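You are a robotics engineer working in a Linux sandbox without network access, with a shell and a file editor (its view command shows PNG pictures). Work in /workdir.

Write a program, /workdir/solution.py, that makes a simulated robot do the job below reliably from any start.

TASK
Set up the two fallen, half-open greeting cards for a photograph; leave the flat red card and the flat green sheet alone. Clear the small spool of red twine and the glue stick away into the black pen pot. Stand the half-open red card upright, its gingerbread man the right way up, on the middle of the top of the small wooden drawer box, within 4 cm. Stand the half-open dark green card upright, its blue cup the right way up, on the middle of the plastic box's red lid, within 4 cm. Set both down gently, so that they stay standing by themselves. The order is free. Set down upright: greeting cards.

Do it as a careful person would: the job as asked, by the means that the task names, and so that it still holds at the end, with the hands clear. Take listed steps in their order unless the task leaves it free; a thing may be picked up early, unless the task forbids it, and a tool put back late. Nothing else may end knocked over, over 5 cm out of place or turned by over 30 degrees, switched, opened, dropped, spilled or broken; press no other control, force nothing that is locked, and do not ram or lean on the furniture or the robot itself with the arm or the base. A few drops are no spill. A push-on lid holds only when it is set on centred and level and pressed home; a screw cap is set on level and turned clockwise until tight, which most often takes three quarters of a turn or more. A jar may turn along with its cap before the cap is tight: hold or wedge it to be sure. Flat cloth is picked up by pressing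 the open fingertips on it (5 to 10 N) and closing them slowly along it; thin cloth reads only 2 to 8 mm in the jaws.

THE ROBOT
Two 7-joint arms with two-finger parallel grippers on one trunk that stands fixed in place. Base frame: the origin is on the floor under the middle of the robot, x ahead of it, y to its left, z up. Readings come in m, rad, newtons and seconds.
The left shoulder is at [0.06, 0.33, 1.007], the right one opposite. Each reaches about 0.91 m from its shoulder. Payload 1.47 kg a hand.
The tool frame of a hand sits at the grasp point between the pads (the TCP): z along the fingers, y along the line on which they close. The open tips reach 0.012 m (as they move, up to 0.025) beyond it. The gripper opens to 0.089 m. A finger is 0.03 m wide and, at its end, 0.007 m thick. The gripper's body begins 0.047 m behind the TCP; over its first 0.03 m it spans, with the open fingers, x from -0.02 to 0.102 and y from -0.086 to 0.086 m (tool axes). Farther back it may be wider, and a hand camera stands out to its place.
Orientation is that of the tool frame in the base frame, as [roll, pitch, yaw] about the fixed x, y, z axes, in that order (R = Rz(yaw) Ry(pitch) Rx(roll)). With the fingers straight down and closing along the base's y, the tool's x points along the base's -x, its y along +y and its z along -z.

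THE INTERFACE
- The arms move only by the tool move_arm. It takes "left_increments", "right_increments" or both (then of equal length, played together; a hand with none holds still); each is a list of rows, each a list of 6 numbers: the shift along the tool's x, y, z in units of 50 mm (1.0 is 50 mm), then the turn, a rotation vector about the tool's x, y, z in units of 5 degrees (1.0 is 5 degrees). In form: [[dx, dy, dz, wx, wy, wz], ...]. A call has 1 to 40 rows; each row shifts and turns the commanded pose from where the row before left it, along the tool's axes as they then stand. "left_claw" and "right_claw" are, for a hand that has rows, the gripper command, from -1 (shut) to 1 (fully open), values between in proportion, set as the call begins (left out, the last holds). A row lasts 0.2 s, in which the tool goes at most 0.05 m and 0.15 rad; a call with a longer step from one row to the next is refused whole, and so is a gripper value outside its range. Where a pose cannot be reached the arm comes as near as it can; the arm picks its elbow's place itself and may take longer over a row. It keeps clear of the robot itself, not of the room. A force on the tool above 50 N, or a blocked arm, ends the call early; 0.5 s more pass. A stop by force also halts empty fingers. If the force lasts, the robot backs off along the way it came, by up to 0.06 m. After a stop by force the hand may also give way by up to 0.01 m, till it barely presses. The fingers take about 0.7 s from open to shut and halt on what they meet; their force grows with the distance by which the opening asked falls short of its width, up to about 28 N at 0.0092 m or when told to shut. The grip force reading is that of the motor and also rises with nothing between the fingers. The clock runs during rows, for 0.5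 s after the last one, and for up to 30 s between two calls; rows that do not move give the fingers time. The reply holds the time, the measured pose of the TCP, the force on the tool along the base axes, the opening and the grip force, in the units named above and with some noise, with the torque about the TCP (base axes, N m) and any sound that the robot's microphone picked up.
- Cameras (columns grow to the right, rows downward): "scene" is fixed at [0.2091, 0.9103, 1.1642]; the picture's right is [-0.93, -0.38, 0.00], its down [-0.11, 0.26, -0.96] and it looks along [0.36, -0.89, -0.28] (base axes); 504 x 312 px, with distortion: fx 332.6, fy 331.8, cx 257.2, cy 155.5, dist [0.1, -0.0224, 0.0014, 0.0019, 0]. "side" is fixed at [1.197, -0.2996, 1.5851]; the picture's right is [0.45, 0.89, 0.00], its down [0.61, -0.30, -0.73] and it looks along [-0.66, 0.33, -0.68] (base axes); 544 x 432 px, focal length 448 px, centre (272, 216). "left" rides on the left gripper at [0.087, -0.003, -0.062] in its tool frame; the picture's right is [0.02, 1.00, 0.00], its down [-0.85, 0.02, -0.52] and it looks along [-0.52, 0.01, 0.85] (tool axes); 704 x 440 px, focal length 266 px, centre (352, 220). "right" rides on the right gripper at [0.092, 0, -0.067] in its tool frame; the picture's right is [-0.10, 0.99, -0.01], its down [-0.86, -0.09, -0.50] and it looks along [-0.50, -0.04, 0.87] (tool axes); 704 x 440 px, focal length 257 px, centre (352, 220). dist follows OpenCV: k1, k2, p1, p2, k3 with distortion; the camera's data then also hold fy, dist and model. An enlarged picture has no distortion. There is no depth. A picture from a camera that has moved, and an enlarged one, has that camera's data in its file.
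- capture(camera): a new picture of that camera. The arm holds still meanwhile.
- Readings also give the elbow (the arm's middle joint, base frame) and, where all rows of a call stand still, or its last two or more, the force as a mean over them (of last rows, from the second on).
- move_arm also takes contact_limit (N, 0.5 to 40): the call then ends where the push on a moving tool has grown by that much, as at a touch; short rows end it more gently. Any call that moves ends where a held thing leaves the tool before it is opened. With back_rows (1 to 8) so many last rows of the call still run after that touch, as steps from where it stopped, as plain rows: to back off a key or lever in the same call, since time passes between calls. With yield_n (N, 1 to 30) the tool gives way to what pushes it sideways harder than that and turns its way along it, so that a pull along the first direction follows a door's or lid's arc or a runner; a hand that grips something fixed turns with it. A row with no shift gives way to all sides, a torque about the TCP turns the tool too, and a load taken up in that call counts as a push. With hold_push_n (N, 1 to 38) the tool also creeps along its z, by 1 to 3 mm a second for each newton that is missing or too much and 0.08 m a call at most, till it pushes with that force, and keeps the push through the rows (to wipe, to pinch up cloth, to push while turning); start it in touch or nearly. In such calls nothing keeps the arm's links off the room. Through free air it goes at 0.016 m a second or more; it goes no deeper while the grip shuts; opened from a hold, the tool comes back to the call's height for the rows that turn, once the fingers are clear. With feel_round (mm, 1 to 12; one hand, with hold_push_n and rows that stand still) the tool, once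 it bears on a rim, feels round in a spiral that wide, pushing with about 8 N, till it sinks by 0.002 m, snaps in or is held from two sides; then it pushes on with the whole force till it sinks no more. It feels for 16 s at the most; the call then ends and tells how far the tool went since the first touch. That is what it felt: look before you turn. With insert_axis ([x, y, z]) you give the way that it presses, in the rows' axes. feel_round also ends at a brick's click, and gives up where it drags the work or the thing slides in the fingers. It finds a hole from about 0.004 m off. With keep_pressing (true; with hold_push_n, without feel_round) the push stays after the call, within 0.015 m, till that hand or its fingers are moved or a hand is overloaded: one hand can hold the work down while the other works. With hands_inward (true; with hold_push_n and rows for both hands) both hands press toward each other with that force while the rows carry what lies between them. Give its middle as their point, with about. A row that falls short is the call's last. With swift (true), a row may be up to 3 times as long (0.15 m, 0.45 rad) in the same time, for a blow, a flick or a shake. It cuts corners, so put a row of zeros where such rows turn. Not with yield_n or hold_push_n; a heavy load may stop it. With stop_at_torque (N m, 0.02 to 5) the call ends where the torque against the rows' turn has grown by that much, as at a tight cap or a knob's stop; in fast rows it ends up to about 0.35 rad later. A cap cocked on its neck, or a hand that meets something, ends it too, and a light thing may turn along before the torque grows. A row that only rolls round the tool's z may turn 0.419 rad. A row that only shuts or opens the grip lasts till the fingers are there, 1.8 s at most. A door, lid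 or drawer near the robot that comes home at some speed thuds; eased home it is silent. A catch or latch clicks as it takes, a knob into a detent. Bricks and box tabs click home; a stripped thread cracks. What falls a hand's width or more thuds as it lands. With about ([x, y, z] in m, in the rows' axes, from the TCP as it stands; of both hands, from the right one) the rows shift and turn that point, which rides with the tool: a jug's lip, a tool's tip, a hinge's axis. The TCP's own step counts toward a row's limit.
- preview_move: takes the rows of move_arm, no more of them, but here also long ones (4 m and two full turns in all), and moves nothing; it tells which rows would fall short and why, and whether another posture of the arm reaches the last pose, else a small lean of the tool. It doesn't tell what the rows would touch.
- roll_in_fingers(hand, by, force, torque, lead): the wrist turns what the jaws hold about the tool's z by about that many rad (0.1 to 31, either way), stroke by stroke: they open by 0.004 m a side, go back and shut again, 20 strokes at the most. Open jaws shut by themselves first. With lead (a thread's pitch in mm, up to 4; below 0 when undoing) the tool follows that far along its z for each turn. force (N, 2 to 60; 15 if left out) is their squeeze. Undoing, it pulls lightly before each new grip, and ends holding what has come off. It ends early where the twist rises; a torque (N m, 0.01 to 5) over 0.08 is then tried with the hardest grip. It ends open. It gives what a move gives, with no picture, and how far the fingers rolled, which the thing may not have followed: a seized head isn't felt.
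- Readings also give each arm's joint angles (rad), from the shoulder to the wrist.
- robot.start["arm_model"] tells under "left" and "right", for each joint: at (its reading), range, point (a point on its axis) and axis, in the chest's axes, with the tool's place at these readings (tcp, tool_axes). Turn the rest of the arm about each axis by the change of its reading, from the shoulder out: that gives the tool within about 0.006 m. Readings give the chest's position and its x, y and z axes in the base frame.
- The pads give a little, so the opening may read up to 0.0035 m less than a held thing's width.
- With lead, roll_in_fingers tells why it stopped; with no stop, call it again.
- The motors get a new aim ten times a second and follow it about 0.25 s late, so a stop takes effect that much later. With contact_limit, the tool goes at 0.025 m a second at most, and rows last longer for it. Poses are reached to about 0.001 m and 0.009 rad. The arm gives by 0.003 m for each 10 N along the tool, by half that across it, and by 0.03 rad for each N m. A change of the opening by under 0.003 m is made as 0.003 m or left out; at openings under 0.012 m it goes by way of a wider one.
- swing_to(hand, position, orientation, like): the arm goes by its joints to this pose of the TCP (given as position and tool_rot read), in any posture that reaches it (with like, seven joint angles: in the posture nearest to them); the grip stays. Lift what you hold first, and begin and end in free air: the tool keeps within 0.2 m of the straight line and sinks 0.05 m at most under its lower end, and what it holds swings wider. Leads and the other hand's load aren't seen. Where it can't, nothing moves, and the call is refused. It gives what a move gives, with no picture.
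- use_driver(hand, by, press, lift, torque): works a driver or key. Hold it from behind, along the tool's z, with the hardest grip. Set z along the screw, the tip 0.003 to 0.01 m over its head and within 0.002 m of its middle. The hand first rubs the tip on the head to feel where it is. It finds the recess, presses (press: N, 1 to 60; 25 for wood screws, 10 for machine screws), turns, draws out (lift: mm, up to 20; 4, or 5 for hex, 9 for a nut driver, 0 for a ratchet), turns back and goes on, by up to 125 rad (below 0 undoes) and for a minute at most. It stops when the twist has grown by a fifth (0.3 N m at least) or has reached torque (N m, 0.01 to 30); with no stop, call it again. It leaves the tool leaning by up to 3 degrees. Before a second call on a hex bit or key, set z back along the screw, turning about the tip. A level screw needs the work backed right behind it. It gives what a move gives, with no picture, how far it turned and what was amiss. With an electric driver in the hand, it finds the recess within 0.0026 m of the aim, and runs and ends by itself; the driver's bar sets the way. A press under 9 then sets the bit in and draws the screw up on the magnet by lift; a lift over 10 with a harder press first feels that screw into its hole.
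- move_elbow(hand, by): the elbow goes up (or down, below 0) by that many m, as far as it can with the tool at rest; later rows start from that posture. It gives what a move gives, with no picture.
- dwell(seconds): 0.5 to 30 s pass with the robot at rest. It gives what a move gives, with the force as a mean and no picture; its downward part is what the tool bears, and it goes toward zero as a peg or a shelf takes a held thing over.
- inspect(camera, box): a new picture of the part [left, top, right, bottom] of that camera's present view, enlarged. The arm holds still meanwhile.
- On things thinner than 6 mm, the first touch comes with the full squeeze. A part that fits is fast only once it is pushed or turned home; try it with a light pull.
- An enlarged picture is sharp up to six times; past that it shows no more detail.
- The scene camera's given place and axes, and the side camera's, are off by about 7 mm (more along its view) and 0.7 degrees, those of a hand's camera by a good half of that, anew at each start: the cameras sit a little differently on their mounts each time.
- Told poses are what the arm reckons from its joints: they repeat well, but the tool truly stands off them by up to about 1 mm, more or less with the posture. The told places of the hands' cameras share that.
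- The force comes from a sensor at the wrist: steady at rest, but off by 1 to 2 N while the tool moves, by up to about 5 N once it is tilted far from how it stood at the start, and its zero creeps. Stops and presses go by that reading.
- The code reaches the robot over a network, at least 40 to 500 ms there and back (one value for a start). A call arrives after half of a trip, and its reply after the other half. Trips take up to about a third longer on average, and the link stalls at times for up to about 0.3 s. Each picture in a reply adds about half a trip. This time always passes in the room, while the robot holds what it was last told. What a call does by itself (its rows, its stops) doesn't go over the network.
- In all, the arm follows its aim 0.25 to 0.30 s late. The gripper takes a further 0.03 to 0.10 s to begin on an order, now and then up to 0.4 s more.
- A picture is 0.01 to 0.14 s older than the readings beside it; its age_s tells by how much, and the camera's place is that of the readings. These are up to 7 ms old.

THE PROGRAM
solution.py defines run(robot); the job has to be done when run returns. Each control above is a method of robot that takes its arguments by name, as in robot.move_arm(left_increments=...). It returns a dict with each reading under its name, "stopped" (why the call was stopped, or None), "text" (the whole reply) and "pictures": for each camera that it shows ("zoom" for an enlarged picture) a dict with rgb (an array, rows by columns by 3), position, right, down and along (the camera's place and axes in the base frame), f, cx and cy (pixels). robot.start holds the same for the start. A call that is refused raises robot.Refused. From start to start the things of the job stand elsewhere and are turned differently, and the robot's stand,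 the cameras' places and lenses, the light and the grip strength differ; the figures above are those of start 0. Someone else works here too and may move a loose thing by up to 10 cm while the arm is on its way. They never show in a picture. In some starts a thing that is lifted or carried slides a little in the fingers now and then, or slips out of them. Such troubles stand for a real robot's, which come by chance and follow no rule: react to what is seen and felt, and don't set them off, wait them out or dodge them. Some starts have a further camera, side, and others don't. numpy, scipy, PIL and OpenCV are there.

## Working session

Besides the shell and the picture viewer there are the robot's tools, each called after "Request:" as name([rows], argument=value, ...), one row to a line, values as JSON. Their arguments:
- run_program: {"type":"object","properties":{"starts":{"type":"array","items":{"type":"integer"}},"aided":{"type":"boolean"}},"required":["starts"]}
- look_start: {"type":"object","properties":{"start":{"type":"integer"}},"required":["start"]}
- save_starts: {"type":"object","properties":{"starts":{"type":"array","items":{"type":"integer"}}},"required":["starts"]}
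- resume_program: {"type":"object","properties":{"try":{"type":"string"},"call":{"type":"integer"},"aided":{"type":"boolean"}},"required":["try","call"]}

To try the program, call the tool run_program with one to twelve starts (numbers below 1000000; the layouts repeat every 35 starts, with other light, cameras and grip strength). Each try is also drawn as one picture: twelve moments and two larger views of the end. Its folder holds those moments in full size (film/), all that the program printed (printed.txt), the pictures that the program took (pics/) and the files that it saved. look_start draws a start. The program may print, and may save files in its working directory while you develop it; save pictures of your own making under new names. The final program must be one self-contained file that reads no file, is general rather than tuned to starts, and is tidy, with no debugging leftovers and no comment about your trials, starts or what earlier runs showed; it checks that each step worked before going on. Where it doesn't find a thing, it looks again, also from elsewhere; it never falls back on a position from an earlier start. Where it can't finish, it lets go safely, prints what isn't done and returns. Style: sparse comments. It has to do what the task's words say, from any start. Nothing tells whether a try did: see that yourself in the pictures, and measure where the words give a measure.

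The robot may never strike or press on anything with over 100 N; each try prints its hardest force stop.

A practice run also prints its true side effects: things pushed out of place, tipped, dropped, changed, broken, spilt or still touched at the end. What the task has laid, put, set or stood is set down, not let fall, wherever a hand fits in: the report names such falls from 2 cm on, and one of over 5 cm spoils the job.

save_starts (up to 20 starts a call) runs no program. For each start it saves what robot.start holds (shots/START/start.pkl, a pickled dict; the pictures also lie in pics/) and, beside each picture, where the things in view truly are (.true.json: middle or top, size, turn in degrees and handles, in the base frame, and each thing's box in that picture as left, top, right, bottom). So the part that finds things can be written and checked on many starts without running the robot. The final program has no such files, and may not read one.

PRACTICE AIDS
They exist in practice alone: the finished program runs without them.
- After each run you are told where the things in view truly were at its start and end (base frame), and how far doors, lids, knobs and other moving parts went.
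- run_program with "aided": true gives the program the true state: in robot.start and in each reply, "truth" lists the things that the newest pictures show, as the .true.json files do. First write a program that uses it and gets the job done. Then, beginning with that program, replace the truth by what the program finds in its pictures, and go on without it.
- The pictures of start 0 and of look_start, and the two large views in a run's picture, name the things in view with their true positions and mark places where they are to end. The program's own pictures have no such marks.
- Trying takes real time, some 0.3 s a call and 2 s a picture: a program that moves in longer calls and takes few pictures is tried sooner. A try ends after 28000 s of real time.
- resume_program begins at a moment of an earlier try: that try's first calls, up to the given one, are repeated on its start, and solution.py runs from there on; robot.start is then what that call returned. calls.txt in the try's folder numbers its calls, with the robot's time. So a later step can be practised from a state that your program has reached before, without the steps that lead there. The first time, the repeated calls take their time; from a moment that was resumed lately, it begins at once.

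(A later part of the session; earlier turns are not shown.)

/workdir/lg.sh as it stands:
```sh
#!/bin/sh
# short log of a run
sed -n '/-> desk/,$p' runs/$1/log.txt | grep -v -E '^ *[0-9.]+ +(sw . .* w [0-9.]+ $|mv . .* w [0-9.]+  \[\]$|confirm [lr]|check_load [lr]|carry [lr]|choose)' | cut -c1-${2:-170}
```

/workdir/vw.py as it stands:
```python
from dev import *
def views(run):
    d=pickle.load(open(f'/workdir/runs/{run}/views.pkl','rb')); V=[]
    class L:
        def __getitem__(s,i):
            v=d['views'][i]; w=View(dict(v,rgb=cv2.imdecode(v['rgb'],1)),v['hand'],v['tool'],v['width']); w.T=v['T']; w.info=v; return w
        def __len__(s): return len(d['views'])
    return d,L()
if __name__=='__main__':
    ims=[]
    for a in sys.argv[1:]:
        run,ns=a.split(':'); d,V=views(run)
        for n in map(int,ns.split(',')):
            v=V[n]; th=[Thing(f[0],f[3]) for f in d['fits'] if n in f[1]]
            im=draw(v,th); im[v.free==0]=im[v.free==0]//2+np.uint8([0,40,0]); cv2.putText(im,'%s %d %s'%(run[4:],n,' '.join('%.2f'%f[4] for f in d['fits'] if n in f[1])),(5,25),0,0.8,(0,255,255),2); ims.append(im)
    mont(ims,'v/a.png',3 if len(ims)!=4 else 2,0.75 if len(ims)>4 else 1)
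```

```bash
cd /workdir && ./lg.sh 033_start1059 170 | head -150
```

```text
 109.2  -> desk 0.7658 lid [500.9, -203.4, 799.9] green card [456.2, -450.2, 779.8] red card [495.9, -5.4, 780.3] drawer box [739.0, -238.7, 829.6] pen pot [728.3, -19.2,
 109.2 plan glue stick
 109.2  -> left 0.9 tilt 27 steeper 0 cpu 2.7
 109.2 take glue stick
 116.7   fit glue stick [26] 0.62/0.57 step [-0.2, -0.7, -0.0] [0.0, 0.0, -0.0]
 120.6   fit glue stick [27] 0.62/0.57 step [-0.0, -0.1, -0.0] [0.0, 0.0, 0.0]
 123.5   fit glue stick [28] 0.69/0.65 step [0.0, -0.0, -0.0] [0.0, 0.0, -0.1]
 129.6   fit glue stick [29] 0.55/0.51 step [-0.6, -0.0, 0.3] [-0.0, -0.1, -0.0]
 129.6    sw l [552.8, 222.9, 1065.5] dq 1.20 w 0.0 stopped (left hand): the held thing left the tool; the commanded pose is now the measured one
 131.7 carry TROUBLE the left arm stopped: stopped (left hand): the held thing left the tool; the commanded pose is now the measured one
 131.7 review glue stick
 136.3   fit glue stick [30, 31] 0.11/0.00 step [0.5, 0.5, -0.0] [-0.0, -0.0, -0.0]
 136.3 locate glue stick
 144.5   fit glue stick [32, 33, 34] 0.06/0.00 step [-0.2, 0.2, -0.1] [-0.0, -0.0, 0.0]
 144.5 search glue stick
 150.1   fit glue stick [35, 36] 0.30/0.27 step [1.5, 2.1, -4.8] [0.1, 0.4, 3.2]
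 150.1   fit glue stick [35, 36] 0.17/0.16 step [1.2, -0.3, -0.4] [0.2, -1.3, -0.0]
 155.0   fit glue stick [37, 38] 0.16/0.10 step [6.5, -9.9, 0.0] [0.0, -0.0, 0.1]
 155.0   fit glue stick [37, 38] 0.18/0.03 step [3.2, -10.5, 0.1] [-0.0, 0.0, -0.1]
 159.6   fit glue stick [39, 40] 0.27/0.24 step [-2.1, 1.7, 0.2] [0.0, 0.0, -0.1]
 159.6  -> glu 0.18 [0.44 0.21 0.78] glu 0.15 [0.68 0.18 0.82] glu 0.14 [0.72 0.16 0.82] cpu 1.2
 159.6 plan spool
 159.6  -> left 3.6 tilt 0 steeper 0 cpu 3.1
 159.6 take spool
 167.8   fit spool [41] 0.51/0.30 step [-0.1, -0.1, -0.0] [0.0, -0.0, 0.0]
 172.6   fit spool [42] 0.52/0.51 step [-0.2, -0.2, -0.0] [0.0, -0.0, -0.0]
 175.4   fit spool [43] 0.45/0.44 step [0.1, -0.3, -0.0] [0.0, 0.0, -0.0]
 181.5   fit spool [44] 0.55/0.45 step [0.1, 0.1, 0.6] [-0.3, 0.6, 0.0]
 184.2   fit spool [45] 0.51/0.51 step [0.2, -0.1, 0.1] [0.2, 0.3, -0.0]
 184.2   fit pen pot [46] 0.31/0.30 step [3.4, -0.2, 0.0] [0.0, -0.0, 0.0]
 184.2 put_in left
 200.9 review spool
 209.4   fit spool [47, 48] 0.80/0.48 step [-11.0, 6.3, -2.0] [0.1, 0.0, -0.0]
 209.4 plan red card
 209.4  -> right 3.0 tilt 70 steeper 0 cpu 0.8
 209.4 take red card
 217.2   fit red card [49] 0.79/0.79 step [-1.1, 2.0, 0.0] [0.0, -0.0, 0.0]
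 220.9   fit red card [50] 0.65/0.65 step [0.9, 0.5, 0.1] [-0.0, 0.0, 0.0]
 223.8   fit red card [51] 0.36/0.36 step [-0.6, 2.1, 0.0] [-0.0, 0.0, 0.1]
 229.8   fit red card [52] 0.67/0.67 step [-15.0, 9.1, -8.3] [-2.2, 6.9, 11.4] #4 slid [-1.1, -2.5, 1.2] [0.0, -0.3, -0.8]
 237.6   fit red card [53] 0.71/0.71 step [0.2, 0.1, -0.1] [0.5, -0.6, -0.0] #0 slid [0.2, 0.1, -0.1] [0.5, -0.6, -0.0]
 237.6   fit drawer box [54] 0.61/0.61 step [1.1, 0.8, 0.0] [0.0, 0.0, -0.1]
 237.6 stand right
 241.8   fit red card [55] 0.71/0.71 step [1.7, -0.8, 2.7] [0.1, 0.1, -0.0] #0 slid [1.7, -0.8, 2.7] [0.1, 0.1, -0.0]
 244.4    mv r 40  1.5 [716.2, -279.0, 1033.9] F [0.1, 0.2, 0.9] w 0.0008 stopped in row 11 (right hand): the force on the tool changed by as much as was asked; the comma
 247.2   fit red card [56] 0.69/0.69 step [-0.9, -1.1, -1.2] [-1.0, 0.9, -0.1] #0 slid [-0.9, -1.1, -1.2] [-1.0, 0.9, -0.1]
 253.3 review red card
 257.5   fit red card [57, 58] 0.65/0.65 step [-1.3, -0.1, -1.3] [1.2, -0.4, 0.0]
 257.5   fit red card [57, 58] 0.72/0.72 step [-1.3, -0.2, -2.3] [1.0, -0.6, 0.1]
 257.5   fit red card [57, 58] 0.68/0.30 step [-0.0, 0.0, 0.8] [0.3, 0.1, 0.0]
 257.5 plan green card
 257.5  -> right 1.2 tilt 62 steeper 0 cpu 1.4
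 257.5 take green card
 264.4   fit green card [59] 0.75/0.75 step [-0.5, 2.3, 0.0] [-0.0, -0.0, 0.3]
 268.2   fit green card [60] 0.32/0.32 step [1.0, 0.7, 0.0] [-0.0, 0.0, 0.0]
 268.2 confirm TROUBLE the green card isn't where it should be
 268.2 take TROUBLE the green card isn't where it should be
 269.9 review green card
 274.8   fit green card [61, 62] 0.80/0.80 step [0.2, -2.4, 0.5] [-0.5, -0.1, -0.2]
 274.8   fit green card [61, 62] 0.80/0.80 step [0.2, -2.4, 0.5] [-0.4, -0.1, -0.3]
 274.8   fit green card [61, 62] 0.80/0.33 step [0.0, -0.0, 0.1] [-0.1, 0.0, 0.0]
 274.8 plan green card
 274.8  -> right 1.1 tilt 65 steeper 0 cpu 1.5
 274.8 take green card
 280.8   fit green card [63] 0.75/0.75 step [-0.7, 2.0, 0.0] [0.0, -0.0, 0.3]
 284.4   fit green card [64] 0.65/0.52 step [0.7, 0.9, 0.0] [0.0, 0.0, 0.0]
 287.3   fit green card [65] 0.19/0.17 step [0.4, -0.6, 0.0] [-0.0, 0.0, -0.0]
 294.1   fit green card [66] 0.55/0.55 step [5.0, -2.4, 2.5] [0.7, -2.2, -3.6] #1 slid [-3.2, 1.2, -1.3] [-0.4, 1.3, 2.2]
 301.0   fit green card [67] 0.64/0.64 step [-0.1, 0.4, -0.3] [0.4, 0.1, -0.0] #0 slid [-0.1, 0.4, -0.3] [0.4, 0.1, -0.0]
 301.0   fit lid [68] 0.52/0.52 step [-0.0, 0.3, 0.0] [0.0, 0.0, 0.1]
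 301.0 stand right
 305.1   fit green card [69] 0.60/0.60 step [2.1, -6.7, -5.8] [-6.0, -1.8, -0.1] #1 slid [0.1, 0.1, 0.9] [0.6, 0.2, -0.1]
 307.5    mv r 40  1.5 [529.4, -249.1, 966.1] F [0.1, -0.3, 1.3] w 0.0008 stopped in row 20 (right hand): the force on the tool changed by as much as was asked; the comma
 312.3   fit green card [70] 0.61/0.61 step [0.1, -0.1, -0.3] [-0.5, -0.2, -0.0] #0 slid [0.1, -0.1, -0.3] [-0.5, -0.2, -0.0]
 318.3 review green card
 324.4   fit green card [71, 72] 0.62/0.62 step [1.5, -0.1, 2.3] [0.4, 0.3, -0.8]
 324.4   fit green card [71, 72] 0.62/0.62 step [1.5, -0.3, 2.4] [0.2, 0.3, -0.8]
 324.4   fit green card [71, 72] 0.62/0.53 step [0.0, 0.1, 0.2] [0.1, -0.0, -0.0]
 324.4 overview
 363.8 search glue stick
 379.7   fit glue stick [85, 86] 0.37/0.34 step [1.1, 4.3, -2.3] [0.1, 0.6, 5.8]
 379.7  -> glu 0.21 [0.44 0.21 0.78] glu 0.19 [0.58 0.8  0.82] glu 0.18 [ 0.75 -0.04  0.83] taken cpu 0.4
 379.7 plan glue stick
 379.7  -> left 3.1 tilt 33 steeper 0 cpu 1.3
 379.7 take glue stick
 384.5   fit glue stick [87] 0.46/0.43 step [0.4, 0.6, 0.0] [0.0, 0.0, 2.7]
 388.4   fit glue stick [88] 0.47/0.41 step [-0.3, -0.2, 0.0] [0.0, 0.0, 0.4]
 391.3   fit glue stick [89] 0.44/0.19 step [0.4, 0.2, -0.0] [0.0, 0.0, 0.1]
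 397.4   fit glue stick [90] 0.45/0.32 step [-0.3, 0.0, -1.2] [-0.1, -0.8, -0.0]
 401.6   fit glue stick [91] 0.42/0.32 step [-2.2, 1.1, -4.9] [-0.0, -0.0, -0.0]
 401.6   fit pen pot [92] 0.49/0.36 step [-3.7, 2.6, 0.0] [0.0, 0.0, 0.0]
 401.6 put_in left
 420.0 review glue stick
 428.7   fit glue stick [93, 94] 0.29/0.25 step [1.4, -8.1, -1.7] [-0.6, -0.2, 0.0]
 428.7 locate glue stick
 436.1   fit glue stick [95, 96, 97] 0.21/0.17 step [0.9, -8.9, 1.6] [-0.4, 0.4, -0.0]
 436.1 search glue stick
 443.5   fit glue stick [98, 99] 0.14/0.07 step [-1.0, 0.5, -0.0] [0.6, 0.3, -0.0]
 443.5   fit glue stick [98, 99] 0.27/0.23 step [-7.3, 6.8, 3.5] [-0.8, 1.1, -0.0]
 443.5   fit glue stick [98, 99] 0.18/0.17 step [1.4, 7.7, 0.0] [0.0, 0.0, 0.0]
 443.5   fit glue stick [98, 99] 0.17/0.00 step [-0.1, -0.7, 0.0] [-0.5, 0.1, -0.0]
 448.6   fit glue stick [100, 101] 0.22/0.03 step [-2.8, 2.1, 0.4] [-0.0, -0.0, -0.1]
 448.6   fit glue stick [100, 101] 0.28/0.21 step [-0.1, 10.7, -1.6] [-0.4, -0.7, -0.4]
 448.6   fit glue stick [100, 101] 0.22/0.17 step [-0.4, 10.8, 1.8] [-0.1, -0.3, -0.2]
 454.2   fit glue stick [102, 103] 0.18/0.15 step [-1.3, -5.3, -3.4] [-0.0, -0.0, -1.0]
 454.2  -> glu 0.22 [ 0.73 -0.05  0.82] glu 0.19 [ 0.67 -0.04  0.82] glu 0.18 [ 0.7  -0.03  0.82] cpu 1.2
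 454.2 look_over
 454.2 overview
 500.4   fit lid [104, 105, 106, 107, 108, 109, 110, 111, 112, 113, 114, 115] 0.43/0.43 step [-0.0, -0.7, 0.0] [0.0, -0.0, -0.2]
 500.4   fit drawer box [104, 105, 106, 107, 108, 109, 110, 111, 112, 113, 114, 115] 0.37/0.37 step [-0.7, -1.2, -0.6] [0.0, -0.1, -0.2]
 500.4   fit pen pot [104, 105, 106, 107, 108, 109, 110, 111, 112, 113, 114, 115] 0.41/0.40 step [1.3, -0.8, -0.2] [-0.0, -0.0, -0.0]
 500.4   fit red card [104, 105, 106, 107, 108, 109, 110, 111, 112, 113, 114, 115] 0.38/0.38 step [0.5, -1.3, -0.4] [0.0, -0.3, 0.3]
 500.4   fit red card [104, 105, 106, 107, 108, 109, 110, 111, 112, 113, 114, 115] 0.38/0.38 step [0.5, -1.3, -0.5] [0.0, -0.3, 0.3]
 500.4   fit red card [104, 105, 106, 107, 108, 109, 110, 111, 112, 113, 114, 115] 0.37/0.24 step [0.0, -0.0, -0.1] [0.0, -0.0, -0.0]
 500.4   fit green card [104, 105, 106, 107, 108, 109, 110, 111, 112, 113, 114, 115] 0.37/0.33 step [-1.1, 0.1, 0.1] [0.4, -0.2, 0.1]
 500.4   fit green card [104, 105, 106, 107, 108, 109, 110, 111, 112, 113, 114, 115] 0.36/0.32 step [-1.2, 0.2, -0.1] [0.1, -0.4, 0.3]
 500.4   fit green card [104, 105, 106, 107, 108, 109, 110, 111, 112, 113, 114, 115] 0.37/0.10 step [-0.0, 0.1, 0.0] [0.1, -0.0, 0.0]
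```

```bash
cd /workdir && python vw.py 033_start1059:93,94,98,99 && cat src/i_job.py && ls runs/033_start1059 && tail -20 runs/033_start1059/printed.txt | cut -c1-200
```

```text
# ---------------------------------------------------------------- the job

ATTEMPTS, SEARCHES, ROUNDS = 3, 3, 55  # the attempts count for each thing, between two searches


class Job(Tracker):
    def __init__(self, robot):
        super().__init__(robot)
        self.retreat = {}  # for a hand that is down among the things: the poses that lead out again
        self.attempts, self.searches, self.checked = dict.fromkeys(GOALS, 0), 0, False

    def back_off(self, hand):
        if hand in self.retreat:
            self.move(hand, self.retreat.pop(hand))

    def take(self, name, pick):
        hand, grasp = pick.hand, np.linalg.inv(self.things[name].T) @ pick.tool
        self.bring(hand, pick.hover)
        self.rehearse(hand, pick.tool, [approach(pick.tool)[2], pick.tool, shifted(pick.tool, LIFT * Z)])
        self.grip(hand, opening(name))
        for stage in (1, 0):
            self.confirm(hand, name)
            tool = self.things[name].T @ grasp
            path = [tool, *approach(tool)[[2, 5]]]
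            self.retreat[hand] = path[stage + 1:]
            if self.move(hand, [path[stage]], step=0.005, touch=4):
                self.failed.append(tool)
                raise Trouble(f"the hand touched something on its way to the {name}")
        self.confirm(hand, name)
        self.grip(hand, 0)
        lift = lift_off(tool, pick.load, self.things.pop(name))
        self.loads[hand], self.retreat[hand] = Thing(name, pick.load), lift[-1:]
        self.trusted.clear()
        if name in SMALL and not self.holds(hand):
            self.failed.append(tool)
            raise Misplaced(name)
        self.move(hand, lift[1:3], step=0.008)
        self.back_off(hand)
        self.check_load(hand)

    def carry(self, hand):
        """Bring the load over its goal, and see both again from there."""
        name = self.loads[hand].name
        self.travel(HANDS[hand == "left"], PARK)
        options = self.places(hand, self.loads[hand]) if GOALS[name] in self.things else []
        for option in sorted(options, key=lambda o: o.cost + 0.25 * np.linalg.norm(o.hover - self.joints(hand)))[:6]:
            if self.route(hand, option.hover) is not None:
                self.travel(hand, option.hover)
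                self.check_load(hand)
                self.confirm(hand, GOALS[name])
                return option
        raise Trouble(f"there is no way to set the {name} down")

    def put_in(self, hand, option):
        pot, load = self.things["pen pot"], self.loads[hand]
        tool, cost = pot_spot(pot, self.contents(), load, option.tool[:3, :3], self.toward(hand, pot))
        if cost > HOPELESS or gap(option.load, load.T)[1] > 0.08:
            raise Trouble(f"the {load.name} has shifted in the fingers")
        self.rehearse(hand, option.tool, [tool])
        self.retreat[hand] = [shifted(tool, 0.13 * Z)]
        self.move(hand, self.retreat[hand])
        if not self.move(hand, [shifted(tool, 0.015 * Z)], step=0.004, touch=2.5):
            self.move(hand, [tool], step=0.0012, touch=2.5)
        foot = min(place(self.held(hand).T, np.array([0 * Z, 2 * load.shape.centre])), key=lambda p: p[2])
        if gap(self.tool(hand), tool)[0] > 0.006 and self.held(hand).centre[2] > pot.T[2, 3] + POT_HEIGHT:
            self.failed.append(tool)
            raise Misplaced("pen pot")
        self.grip(hand, THICKNESS[load.name] + 0.005)
        del self.loads[hand]
        self.things[load.name] = Thing(load.name, pose((*foot[:2], pot.T[2, 3] + POT_FLOOR)))
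        self.move(hand, [shifted(self.commanded[hand], 0.05 * Z)], step=0.008)

    def stand(self, hand, option):
        name, planned = self.loads[hand].name, option.tool @ option.load
        card = standing_pose(self.things[GOALS[name]], np.arctan2(planned[1, 0], planned[0, 0]))

        def above(*heights):
            tool = card @ np.linalg.inv(self.loads[hand].T)
            if gap(tool, option.tool)[1] > 0.25:
                raise Trouble(f"the {name} has shifted in the fingers")
            return [shifted(tool, height * Z) for height in heights]

        self.rehearse(hand, option.tool, [*above(0.07, 0), *departure(*above(0))[[2, 5]]])
        self.retreat[hand] = above(0.07)
        self.move(hand, self.retreat[hand], step=0.01)
        if not self.move(hand, above(0.025), step=0.005, touch=3):
            self.check_load(hand)
            if not (self.move(hand, above(0.025, 0.008), step=0.003, touch=3)
                    or self.move(hand, above(-0.012), step=0.0005, touch=1.5)):
                raise Misplaced(GOALS[name])
        self.check_load(hand)
        held = self.held(hand)
        if held.hull[:, 2].min() > card[2, 3] + 0.008 or held.T[2, 2] < np.cos(0.07):
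            raise Trouble(f"the {name} doesn't rest on its lower edges")
        self.release(hand)

    def release(self, hand):
        """Open the fingers round a load that rests, and draw them off it."""
        thing = self.held(hand)
        self.grip(hand, opening(thing.name))
        del self.loads[hand]
        self.things[thing.name] = thing
        self.fallen.discard(thing.name)
        self.retreat[hand] = departure(self.commanded[hand])[[2, 5]]
        self.move(hand, self.retreat[hand][:1], step=0.008)

    def deliver(self, hand):
        name = self.loads[hand].name
        for _ in range(4):
            try:
                return (self.put_in if name in SMALL else self.stand)(hand, self.carry(hand))
            except Trouble as trouble:
                if hand not in self.loads or not self.holds(hand):
                    raise
                print("Trying again:", trouble)
                self.back_off(hand)
                self.check_load(hand)
                if isinstance(trouble, Misplaced) and trouble.name in self.things:
                    self.review(self.things[trouble.name])
        raise Trouble(f"the {name} can't be set down")

    def let_go(self, hand):
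        """Lower the load until it rests on whatever is below it."""
        drop = self.held(hand).hull[:, 2].min() - self.desk + 0.004
        self.move(hand, [shifted(self.commanded[hand], -drop * Z)], step=0.004, touch=2.5)
        self.release(hand)

    def attempt(self, name, pick):
        hand, ghost = pick.hand, self.things[name]
        try:
            self.take(name, pick)
            self.deliver(hand)
        except Trouble as trouble:
            print("Trying again:", trouble)
            if hand in self.loads and self.holds(hand):
                self.back_off(hand)
                self.bring(hand, pick.last)
                self.let_go(hand)
            elif hand in self.loads:
                ghost = Thing(name, shifted(ghost.T, (self.held(hand).centre - ghost.centre) * (1, 1, 0)))
                self.fallen.add(self.loads.pop(hand).name)
        self.back_off(hand)
        self.review(self.things.get(name, ghost))

    def advance(self):
        """Do the next thing that needs doing. False once there is none."""
        pending = [name for name in GOALS if not self.is_done(name)]
        known = sorted((name for name in pending if {name, GOALS[name]} <= set(self.things)), key=self.is_covered)
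        for name in known:
            if self.attempts[name] < ATTEMPTS and (pick := self.plan(self.things[name])):
                self.attempts[name] += 1
                self.checked = False
                self.attempt(name, pick)
                return True
        if pending and self.searches < SEARCHES:
            self.searches += 1
            self.attempts = dict.fromkeys(GOALS, 0)
            views = self.overview(self.searches)
            for name in SHAPES:
                if name in pending or name not in self.things:
                    self.search(name, views, DESK)
        elif not self.checked:
            self.checked = True
            self.look_over()
        else:
            return False
        return True

    def free_hands(self):
        for hand in HANDS:
            if hand in self.loads and not self.holds(hand):
                self.fallen.add(self.loads.pop(hand).name)
            with suppress(Trouble):
                if hand in self.loads:
                    self.let_go(hand)
                self.back_off(hand)

    def work(self):
        for _ in range(ROUNDS):
            try:
                if not self.things:
                    self.get_bearings()
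                if not self.advance():
                    break
            except (Trouble, self.robot.Refused) as trouble:
                print("Trying again:", trouble)
                self.free_hands()
        for hand in HANDS:
            with suppress(Trouble):
                self.travel(hand, PARK)
        left = [f"the {name} isn't {'in' if name in SMALL else 'standing on'} the {goal}"
                for name, goal in GOALS.items() if not self.is_done(name)]
        print("Not done: " + "; ".join(left) if left else "All done.")


def run(robot):
    Job(robot).work()
calls.txt
film
film.png
log.txt
pics
printed.txt
solution.py
views.pkl
Trying again: the left arm stopped: stopped (left hand): the held thing left the tool; the commanded pose is now the measured one
Trying again: the green card isn't where it should be
All done.
```

View /workdir/v/a.png

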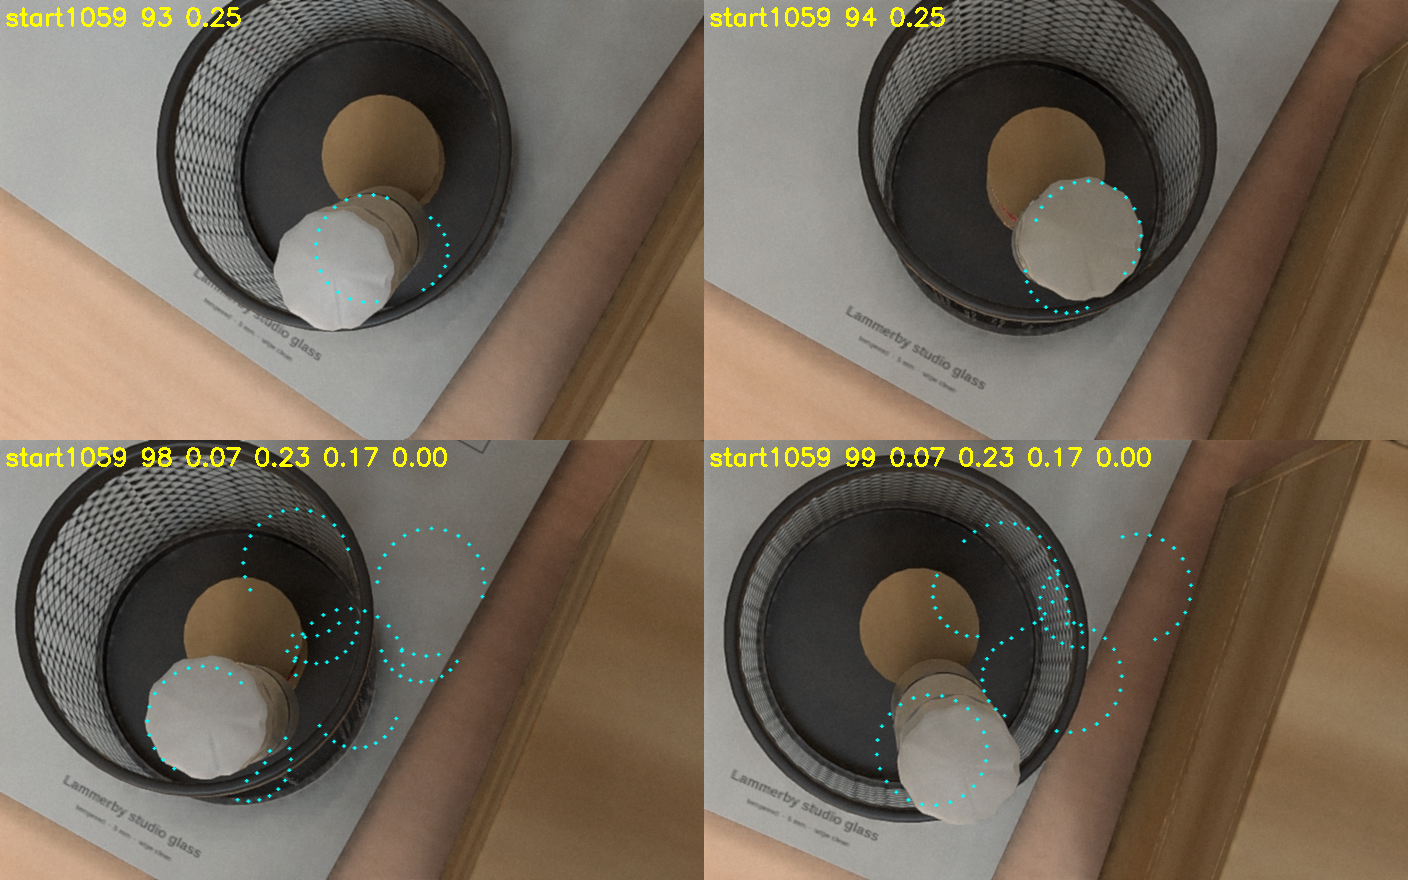

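```bash
cd /workdir && cat src/a_head.py src/g_plan.py
```

```text
"""Clear the glue stick and the spool into the pen pot, then stand both greeting cards up."""
from collections import namedtuple
from contextlib import suppress
from functools import cached_property
from itertools import product

import cv2
import numpy as np
from scipy.spatial.transform import Rotation

X, Y, Z = np.eye(3)
HANDS = ("left", "right")


class Trouble(Exception):
    """A step that did not work and may be tried again."""


# ---------------------------------------------------------------- geometry

def unit(v):
    v = np.asarray(v, float)
    return v / np.maximum(np.linalg.norm(v, axis=-1, keepdims=True), 1e-12)


def turn(vector):
    return Rotation.from_rotvec(vector).as_matrix()


def turn_of(R):
    return Rotation.from_matrix(R).as_rotvec()


def axes(z, x):
    """The rotation with this z axis and an x axis as near as possible to x."""
    z = unit(z)
    x = unit(x - z * (z @ x))
    return np.column_stack([x, np.cross(z, x), z])


def pose(p=(0, 0, 0), R=np.eye(3)):
    T = np.eye(4)
    T[:3, :3], T[:3, 3] = R, p
    return T


def shifted(T, d):
    T = np.array(T)
    T[..., :3, 3] += d
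    return T


def place(T, points):
    return points @ np.swapaxes(T[..., :3, :3], -1, -2) + T[..., None, :3, 3]


def heading(angle):
    return np.stack([np.cos(angle), np.sin(angle), np.zeros_like(angle)], -1)


def gap(A, B):
    return np.linalg.norm(A[:3, 3] - B[:3, 3]), np.linalg.norm(turn_of(A[:3, :3].T @ B[:3, :3]))


def glide(A, B, count, about=np.zeros(3)):
    """count poses from A (left out) to B, on which the tool point `about` goes straight."""
    A, B = np.broadcast_arrays(A, B)
    lead = A.shape[:-2]
    A, B = A.reshape(-1, 4, 4), B.reshape(-1, 4, 4)
    t = (np.arange(count) + 1.0)[:, None] / count
    w = turn_of(np.swapaxes(A[:, :3, :3], 1, 2) @ B[:, :3, :3])
    R = A[:, None, :3, :3] @ turn((w[:, None] * t).reshape(-1, 3)).reshape(len(A), count, 3, 3)
    a, b = place(A, about[None]), place(B, about[None])
    out = np.tile(np.eye(4), (len(A), count, 1, 1))
    out[..., :3, :3], out[..., :3, 3] = R, a + (b - a) * t - R @ about
    return out.reshape(*lead, count, 4, 4)


def solid_distance(points, T, half, rounded):
    """From points to a box, or to a cylinder along its z; below 0 inside."""
    d = np.abs((points - T[:3, 3]) @ T[:3, :3])
    d = np.stack([np.hypot(d[..., 0], d[..., 1]), d[..., 2]], -1) - half[1:] if rounded else d - half
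    return np.linalg.norm(np.maximum(d, 0), axis=-1) + np.minimum(d.max(-1), 0)


# ---------------------------------------------------------------- planning

GOALS = {"glue stick": "pen pot", "spool": "pen pot", "red card": "drawer box", "green card": "lid"}
SUPPORTS = {"drawer box": BOX_TOP, "lid": LID_FLOOR, "pen pot": POT_FLOOR}
THICKNESS = {"glue stick": 2 * STICK_RADIUS, "spool": 2 * SPOOL_RADIUS, "red card": 0.001, "green card": 0.001}
TILTS = np.radians([0, 14, -14, 28, -28, 42, -42])
HOPELESS, LIFT, BITE = 50, 0.16, 0.016

# load: the thing's pose in the tool frame; hover and last: the postures before and after
Option = namedtuple("Option", "cost hand tool load hover last")


def opening(name):
    return THICKNESS[name] + 0.023


def card_grasps(card):
    """Tool poses on the outer edge of either leaf, best at its top; the card's pose in the fingers; a cost.

    In a tight place the fingers come in more steeply than the leaf lies; it lines up as it is lifted.
    """
    holds = [(0.121, np.radians(slope)) for slope in (5, 22, 38, 50, 62, 76, 90)]
    holds += [(height, np.radians(slope)) for height in (0.121, 0.085, 0.05) for slope in (-30, -12, 8, 30)]
    for side, (height, slope), camera_above in product((-1, 1), holds, (True, False)):
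        along, normal = leaf(side)
        back = np.cos(slope) * along + np.sin(slope) * Z
        x = (np.cos(slope) * Z - np.sin(slope) * along) * (1 if camera_above else -1)
        T = pose(0.081 * along + height * Z + 0.025 * back, axes(-back, x))
        cost = 1.5 * (slope - 0.8) ** 2 + 40 * (0.121 - height) + 2 * (not camera_above)
        for steeper in (0, 0.17, 0.33, 0.5, 0.68) if card.T[2, :3] @ normal > 0.5 else (0,):
            R, pivot = turn(side * steeper * Z), 0.093 * along
            yield card.T @ pose(pivot - R @ pivot, R) @ T, np.linalg.inv(T), cost + 2 * steeper + 6 * steeper ** 2


def round_grasps(thing):
    """The same for either end of the stick or the spool, upright or lying."""
    height, up = 2 * thing.shape.half[2], thing.T[2, :3]
    upright = abs(up[2]) > 0.9
    if upright:
        ways = product(TILTS, heading(np.arange(12) * np.pi / 6), [(0, 0)])
    else:
        tilts = np.radians([90, -90, 70, -70] if thing.name == "spool" else [55, -55, 70, -70])
        ways = product(tilts, heading(np.array([-0.4, 0, 0.4])), [(0.009, 0), (0.003, 4)])
    for end, (tilt, side, (deeper, cost)) in product((1, -1), ways):
        E = thing.T @ pose(height * (end + 1) / 2 * Z, axes(end * Z, X if upright else up))
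        sin = np.sin(abs(tilt))
        back = np.cos(tilt) * Z + sin * side
        R = axes(-back, (1 if tilt >= 0 else -1) * (sin * Z - np.cos(tilt) * side))
        tool = E @ pose(tip_reach(THICKNESS[thing.name]) * back - BITE * Z - deeper * sin ** 4 * side, R)
        yield tool, np.linalg.inv(tool) @ thing.T, cost + 0.5 * tilt ** 2


def way_out(tools, back, up):
    """From these poses back along the fingers and then straight up, in six steps."""
    behind = shifted(tools, -back * tools[..., :3, 2])
    return np.concatenate([glide(tools, behind, 3), glide(behind, shifted(behind, up * Z), 3)], -3)


def way_up(tools, height):
    return glide(tools, shifted(tools, height * Z), 5)


def lift_off(tools, loads, thing):
    """Up from the grasp; a card that is gripped more steeply than it lies first swings about its fold."""
    free = shifted(tools, thing.T[:3, 3] - (tools @ loads)[..., :3, 3])
    return np.concatenate([glide(tools, free, 2), way_up(free, LIFT)], -3)


def approach(tools):
    return way_out(tools, 0.046, 0.07)


def departure(tools):
    return way_out(tools, 0.06, 0.07)


def standing_pose(support, yaw):
    """A card on the middle of its support; on the lid, equally far from both long rims."""
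    R, across = turn(yaw * Z), support.T[:3, 1]
    feet = (SHAPES["red card"].hull - 0.051 * X) @ R.T @ across
    aside = across * (feet.min() + feet.max()) / 2 * (support.name == "lid")
    return pose(support.T[:3, 3] + SUPPORTS[support.name] * Z - R @ (0.051 * X) - aside, R)


def pot_spot(pot, inside, load, R, aside, margin=0.0025):
    """The lowest pose, with the tool turned so, to let the load go in the pot, and its cost.

    The first thing goes to the wall, rather on the side `aside`, to leave room for the second.
    """
    hand = hand_balls(THICKNESS[load.name] + 0.005, np.zeros(3))[:FINGERS + 12]
    fingers = hand[:FINGERS].reshape(2, -1, 4)
    body, axis = place(load.T, load.shape.body), R @ load.T[:3, 2]
    balls = np.vstack([hand, ((fingers[:, 1:] + fingers[:, :-1]) / 2).reshape(-1, 4), np.c_[body, np.zeros(len(body))]])
    shifts = np.array([(x, y, 0) for x in range(-11, 12) for y in range(-11, 12) if x * x + y * y < 126]) * 0.002
    rim, floor = pot.T[2, 3] + POT_HEIGHT, pot.T[2, 3] + POT_FLOOR
    origins = (pot.T[:3, 3] + shifts - R @ load.centre) * (1, 1, 0)
    points = (origins[:, None] + balls[:, :3] @ R.T).astype(np.float32)
    size = (balls[:, 3] + margin + np.array([0, 0.002])[:, None, None]).astype(np.float32)

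    def apart(p):
        return np.hypot(points[..., 0] - p[0], points[..., 1] - p[1])

    wall = np.maximum(0, np.maximum(POT_BORE - apart(pot.centre), apart(pot.centre) - POT_RADIUS))
    lowest = np.where(wall < size, rim + np.sqrt(np.maximum(0, size ** 2 - wall ** 2)), floor + balls[:, 3])
    for thing in inside:
        radius, _, half = thing.shape.half
        for p in thing.centre + np.linspace(-1, 1, 7)[:, None] * (half - radius) * thing.T[:3, 2]:
            lowest = np.maximum(lowest, (apart(p) < radius + size - 0.001) * (p[2] + radius + size))
    heights = (lowest - points[..., 2]).max(2)
    fall, safe_fall = heights + (body @ R[2]).min() - floor
    cost = 10 * fall + 20 * np.minimum(safe_fall, fall + 0.03) + 2 * HOPELESS * (fall > 0.088)
    if not inside:
        foot = shifts - load.shape.half[2] * np.sign(axis[2]) * axis * (1, 1, 0)
        from_wall = POT_BORE - load.shape.half[0] - np.linalg.norm(foot, axis=1)
        cost += 0.3 + 20 * fall + 400 * np.maximum(0, from_wall - 0.005) - 15 * foot @ aside
    k = np.argmin(cost)
    if cost[k] > HOPELESS and margin > 0.001:
        tool, cost = pot_spot(pot, inside, load, R, aside, 0.0008)
        return tool, cost + 4
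    return pose(origins[k] + heights[0, k] * Z, R), cost[k] + 2 * (1 - abs(axis[2]))


class Planner(Mover):
    def within_reach(self, hand, tools):
        return np.linalg.norm(tools[:, :3, 3] - 0.22 * tools[:, :3, 2] - self.arms[hand].shoulder, axis=1) < 0.78

    def toward(self, hand, thing):
        return unit((self.arms[hand].shoulder - thing.centre) * (1, 1, 0))

    def options(self, hand, tools, loads, costs, first, second):
        """Postures from which the arm can follow both paths; it comes in along `first` and leaves along `second`."""
        for failed in self.failed:
            costs = costs + 2 * ramp(np.linalg.norm((tools - failed)[:, :3] * (1, 1, 1, 10), axis=(1, 2)), 0.8, 0)
        arm, keep = self.arms[hand], np.flatnonzero(self.within_reach(hand, tools) & (costs < HOPELESS))
        if not len(keep):
            return []
        keep = keep[np.argsort(costs[keep])[:200]]
        index, q = arm.postures(tools[keep], 2)
        index = keep[index]
        (way_in, strain_in), (way_off, strain_off) = arm.follow(q, first[index]), arm.follow(q, second[index])
        cost = costs[index] + np.maximum(strain_in, strain_off)
        for k in np.flatnonzero(cost < HOPELESS):
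            room = self.arm_room(hand, np.vstack([q[k], way_in[k, 1::2], way_off[k, ::2]]), self.besides()).min()
            cost[k] += 2 * ramp(room, 0.04, 0) + HOPELESS * (room < 0)
        return [Option(cost[k], hand, tools[index[k]], loads[index[k]], way_in[k, -1], way_off[k, -1])
                for k in np.argsort(cost) if cost[k] < HOPELESS]

    def picks(self, hand, thing):
        tools, loads, costs = map(np.array, zip(*(card_grasps if thing.name in CARDS else round_grasps)(thing)))
        width, others = opening(thing.name), self.besides(thing.name)
        coming, lift = approach(tools), lift_off(tools, loads, thing)
        poses = np.concatenate([tools[:, None], coming, lift], 1)
        room = self.hand_room(hand, poses, width, others).min(1)
        beside = self.hand_room(hand, shifted(poses, 0.02 * Z), width, others).min(1)
        cramped = np.minimum(room, self.hand_room(hand, poses[:, :7], width, [thing]).min(1)) < 0.001
        costs += 2 * ramp(room, 0.012, 0) + ramp(beside, 0.025, 0) + HOPELESS * cramped
        return self.options(hand, tools, loads, costs, coming, lift)

    def contents(self):
        return [self.things[name] for name in SMALL if self.is_done(name)]

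    def pot_places(self, hand, load):
        pot = self.things["pen pot"]
        axis, back = load.T[:3, 2] * np.sign(load.T[:3, 2] @ load.centre), self.toward(hand, pot)
        plumb = -np.arctan2(axis[0], axis[2])
        tilts = plumb + np.array([0, 0.08, -0.08, 0.15, -0.15]) if load.name == "glue stick" else np.r_[plumb, TILTS]
        turns = np.array([turn(a * Z) @ axes(-Z, back) @ turn(tilt * Y)
                          for a in np.arange(12) * np.pi / 6 for tilt in tilts])
        near = self.within_reach(hand, np.array([pose(pot.centre + 0.04 * Z, R) for R in turns]))
        turns = turns[near & (turns[:, :, 2] @ back < 0.1) & (turns[:, 2, 2] < -0.2)]
        if not len(turns):
            return []
        tools, costs = map(np.array, zip(*(pot_spot(pot, self.contents(), load, R, back) for R in turns)))
        others = [thing for thing in self.besides(load.name)
                  if np.linalg.norm(thing.centre - pot.centre) > POT_RADIUS + 0.01]
        path = way_up(tools, 0.13)
        room = self.hand_room(hand, np.concatenate([tools[:, None], path], 1), opening(load.name), others).min(1)
        costs += ramp(room, 0.03, 0) + HOPELESS * (room < 0.005)
        return self.options(hand, tools, [load.T] * len(tools), costs, path, path)

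    def card_places(self, hand, load):
        """The card rather shows its front to the robot. It stands level along the lid, or across it on both rims."""
        target = self.things[GOALS[load.name]]
        angles = np.arange(24) * np.pi / 12
        cards = np.array([standing_pose(target, np.arctan2(target.T[1, 0], target.T[0, 0]) + a) for a in angles])
        costs = 0.4 * (1 - cards[:, :3, :3] @ leaf(-1)[1] @ unit(-target.centre * (1, 1, 0)))
        if target.name == "lid":
            costs += np.tile([0, 0.7, 4, 7, 7, 6, 2, 6, 7, 7, 4, 0.7], 2)
        tools = cards @ np.linalg.inv(load.T)
        coming, leaving = way_up(tools, 0.07), departure(tools)
        poses = np.concatenate([tools[:, None], coming, leaving], 1)
        room = np.minimum(self.hand_room(hand, poses, opening(load.name), self.besides(load.name)).min(1),
                          self.load_room(coming, load, self.besides(load.name, target.name)).min(1))
        costs += ramp(room, 0.03, 0) + HOPELESS * (room < 0.005)
        return self.options(hand, tools, [load.T] * len(tools), costs, coming, leaving)

    def places(self, hand, load):
        return (self.card_places if load.name in CARDS else self.pot_places)(hand, load)

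    def plan(self, thing):
        """The best way to pick the thing up such that the same hand can set it down, or None."""
        best, least = None, HOPELESS
        for hand in HANDS:
            places = {}
            for pick in self.picks(hand, thing):
                if pick.cost > least:
                    break
                load = Thing(thing.name, pick.load)
                hold = tuple(np.round(np.r_[load.centre, load.T[:3, 2]], 3))
                if hold not in places:
                    places[hold] = self.places(hand, load)
                for option in places[hold]:
                    cost = pick.cost + option.cost + 0.25 * np.linalg.norm(option.hover - pick.last)
                    if cost < least:
                        best, least = pick._replace(cost=cost), cost
        return best

    def is_covered(self, name):
        above = [place(other.T, other.shape.body) - drop * Z for other in self.besides(name)
                 for drop in np.arange(0.01, 0.1, 0.01)]
        return self.things[name].distance(np.vstack(above)).min() < -0.004

    def is_done(self, name):
        if name not in self.things or GOALS[name] not in self.things:
            return False
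        thing, target = self.things[name], self.things[GOALS[name]]
        off = thing.centre - target.T[:3, 3]
        if target.name == "pen pot":
            return np.hypot(*off[:2]) < POT_BORE and off[2] < POT_HEIGHT
        return (name not in self.fallen and np.hypot(*off[:2]) < 0.03 and thing.T[2, 2] > np.cos(0.14)
                and abs(off[2] - CARD_HEIGHT / 2 - SUPPORTS[target.name]) < 0.012)
```

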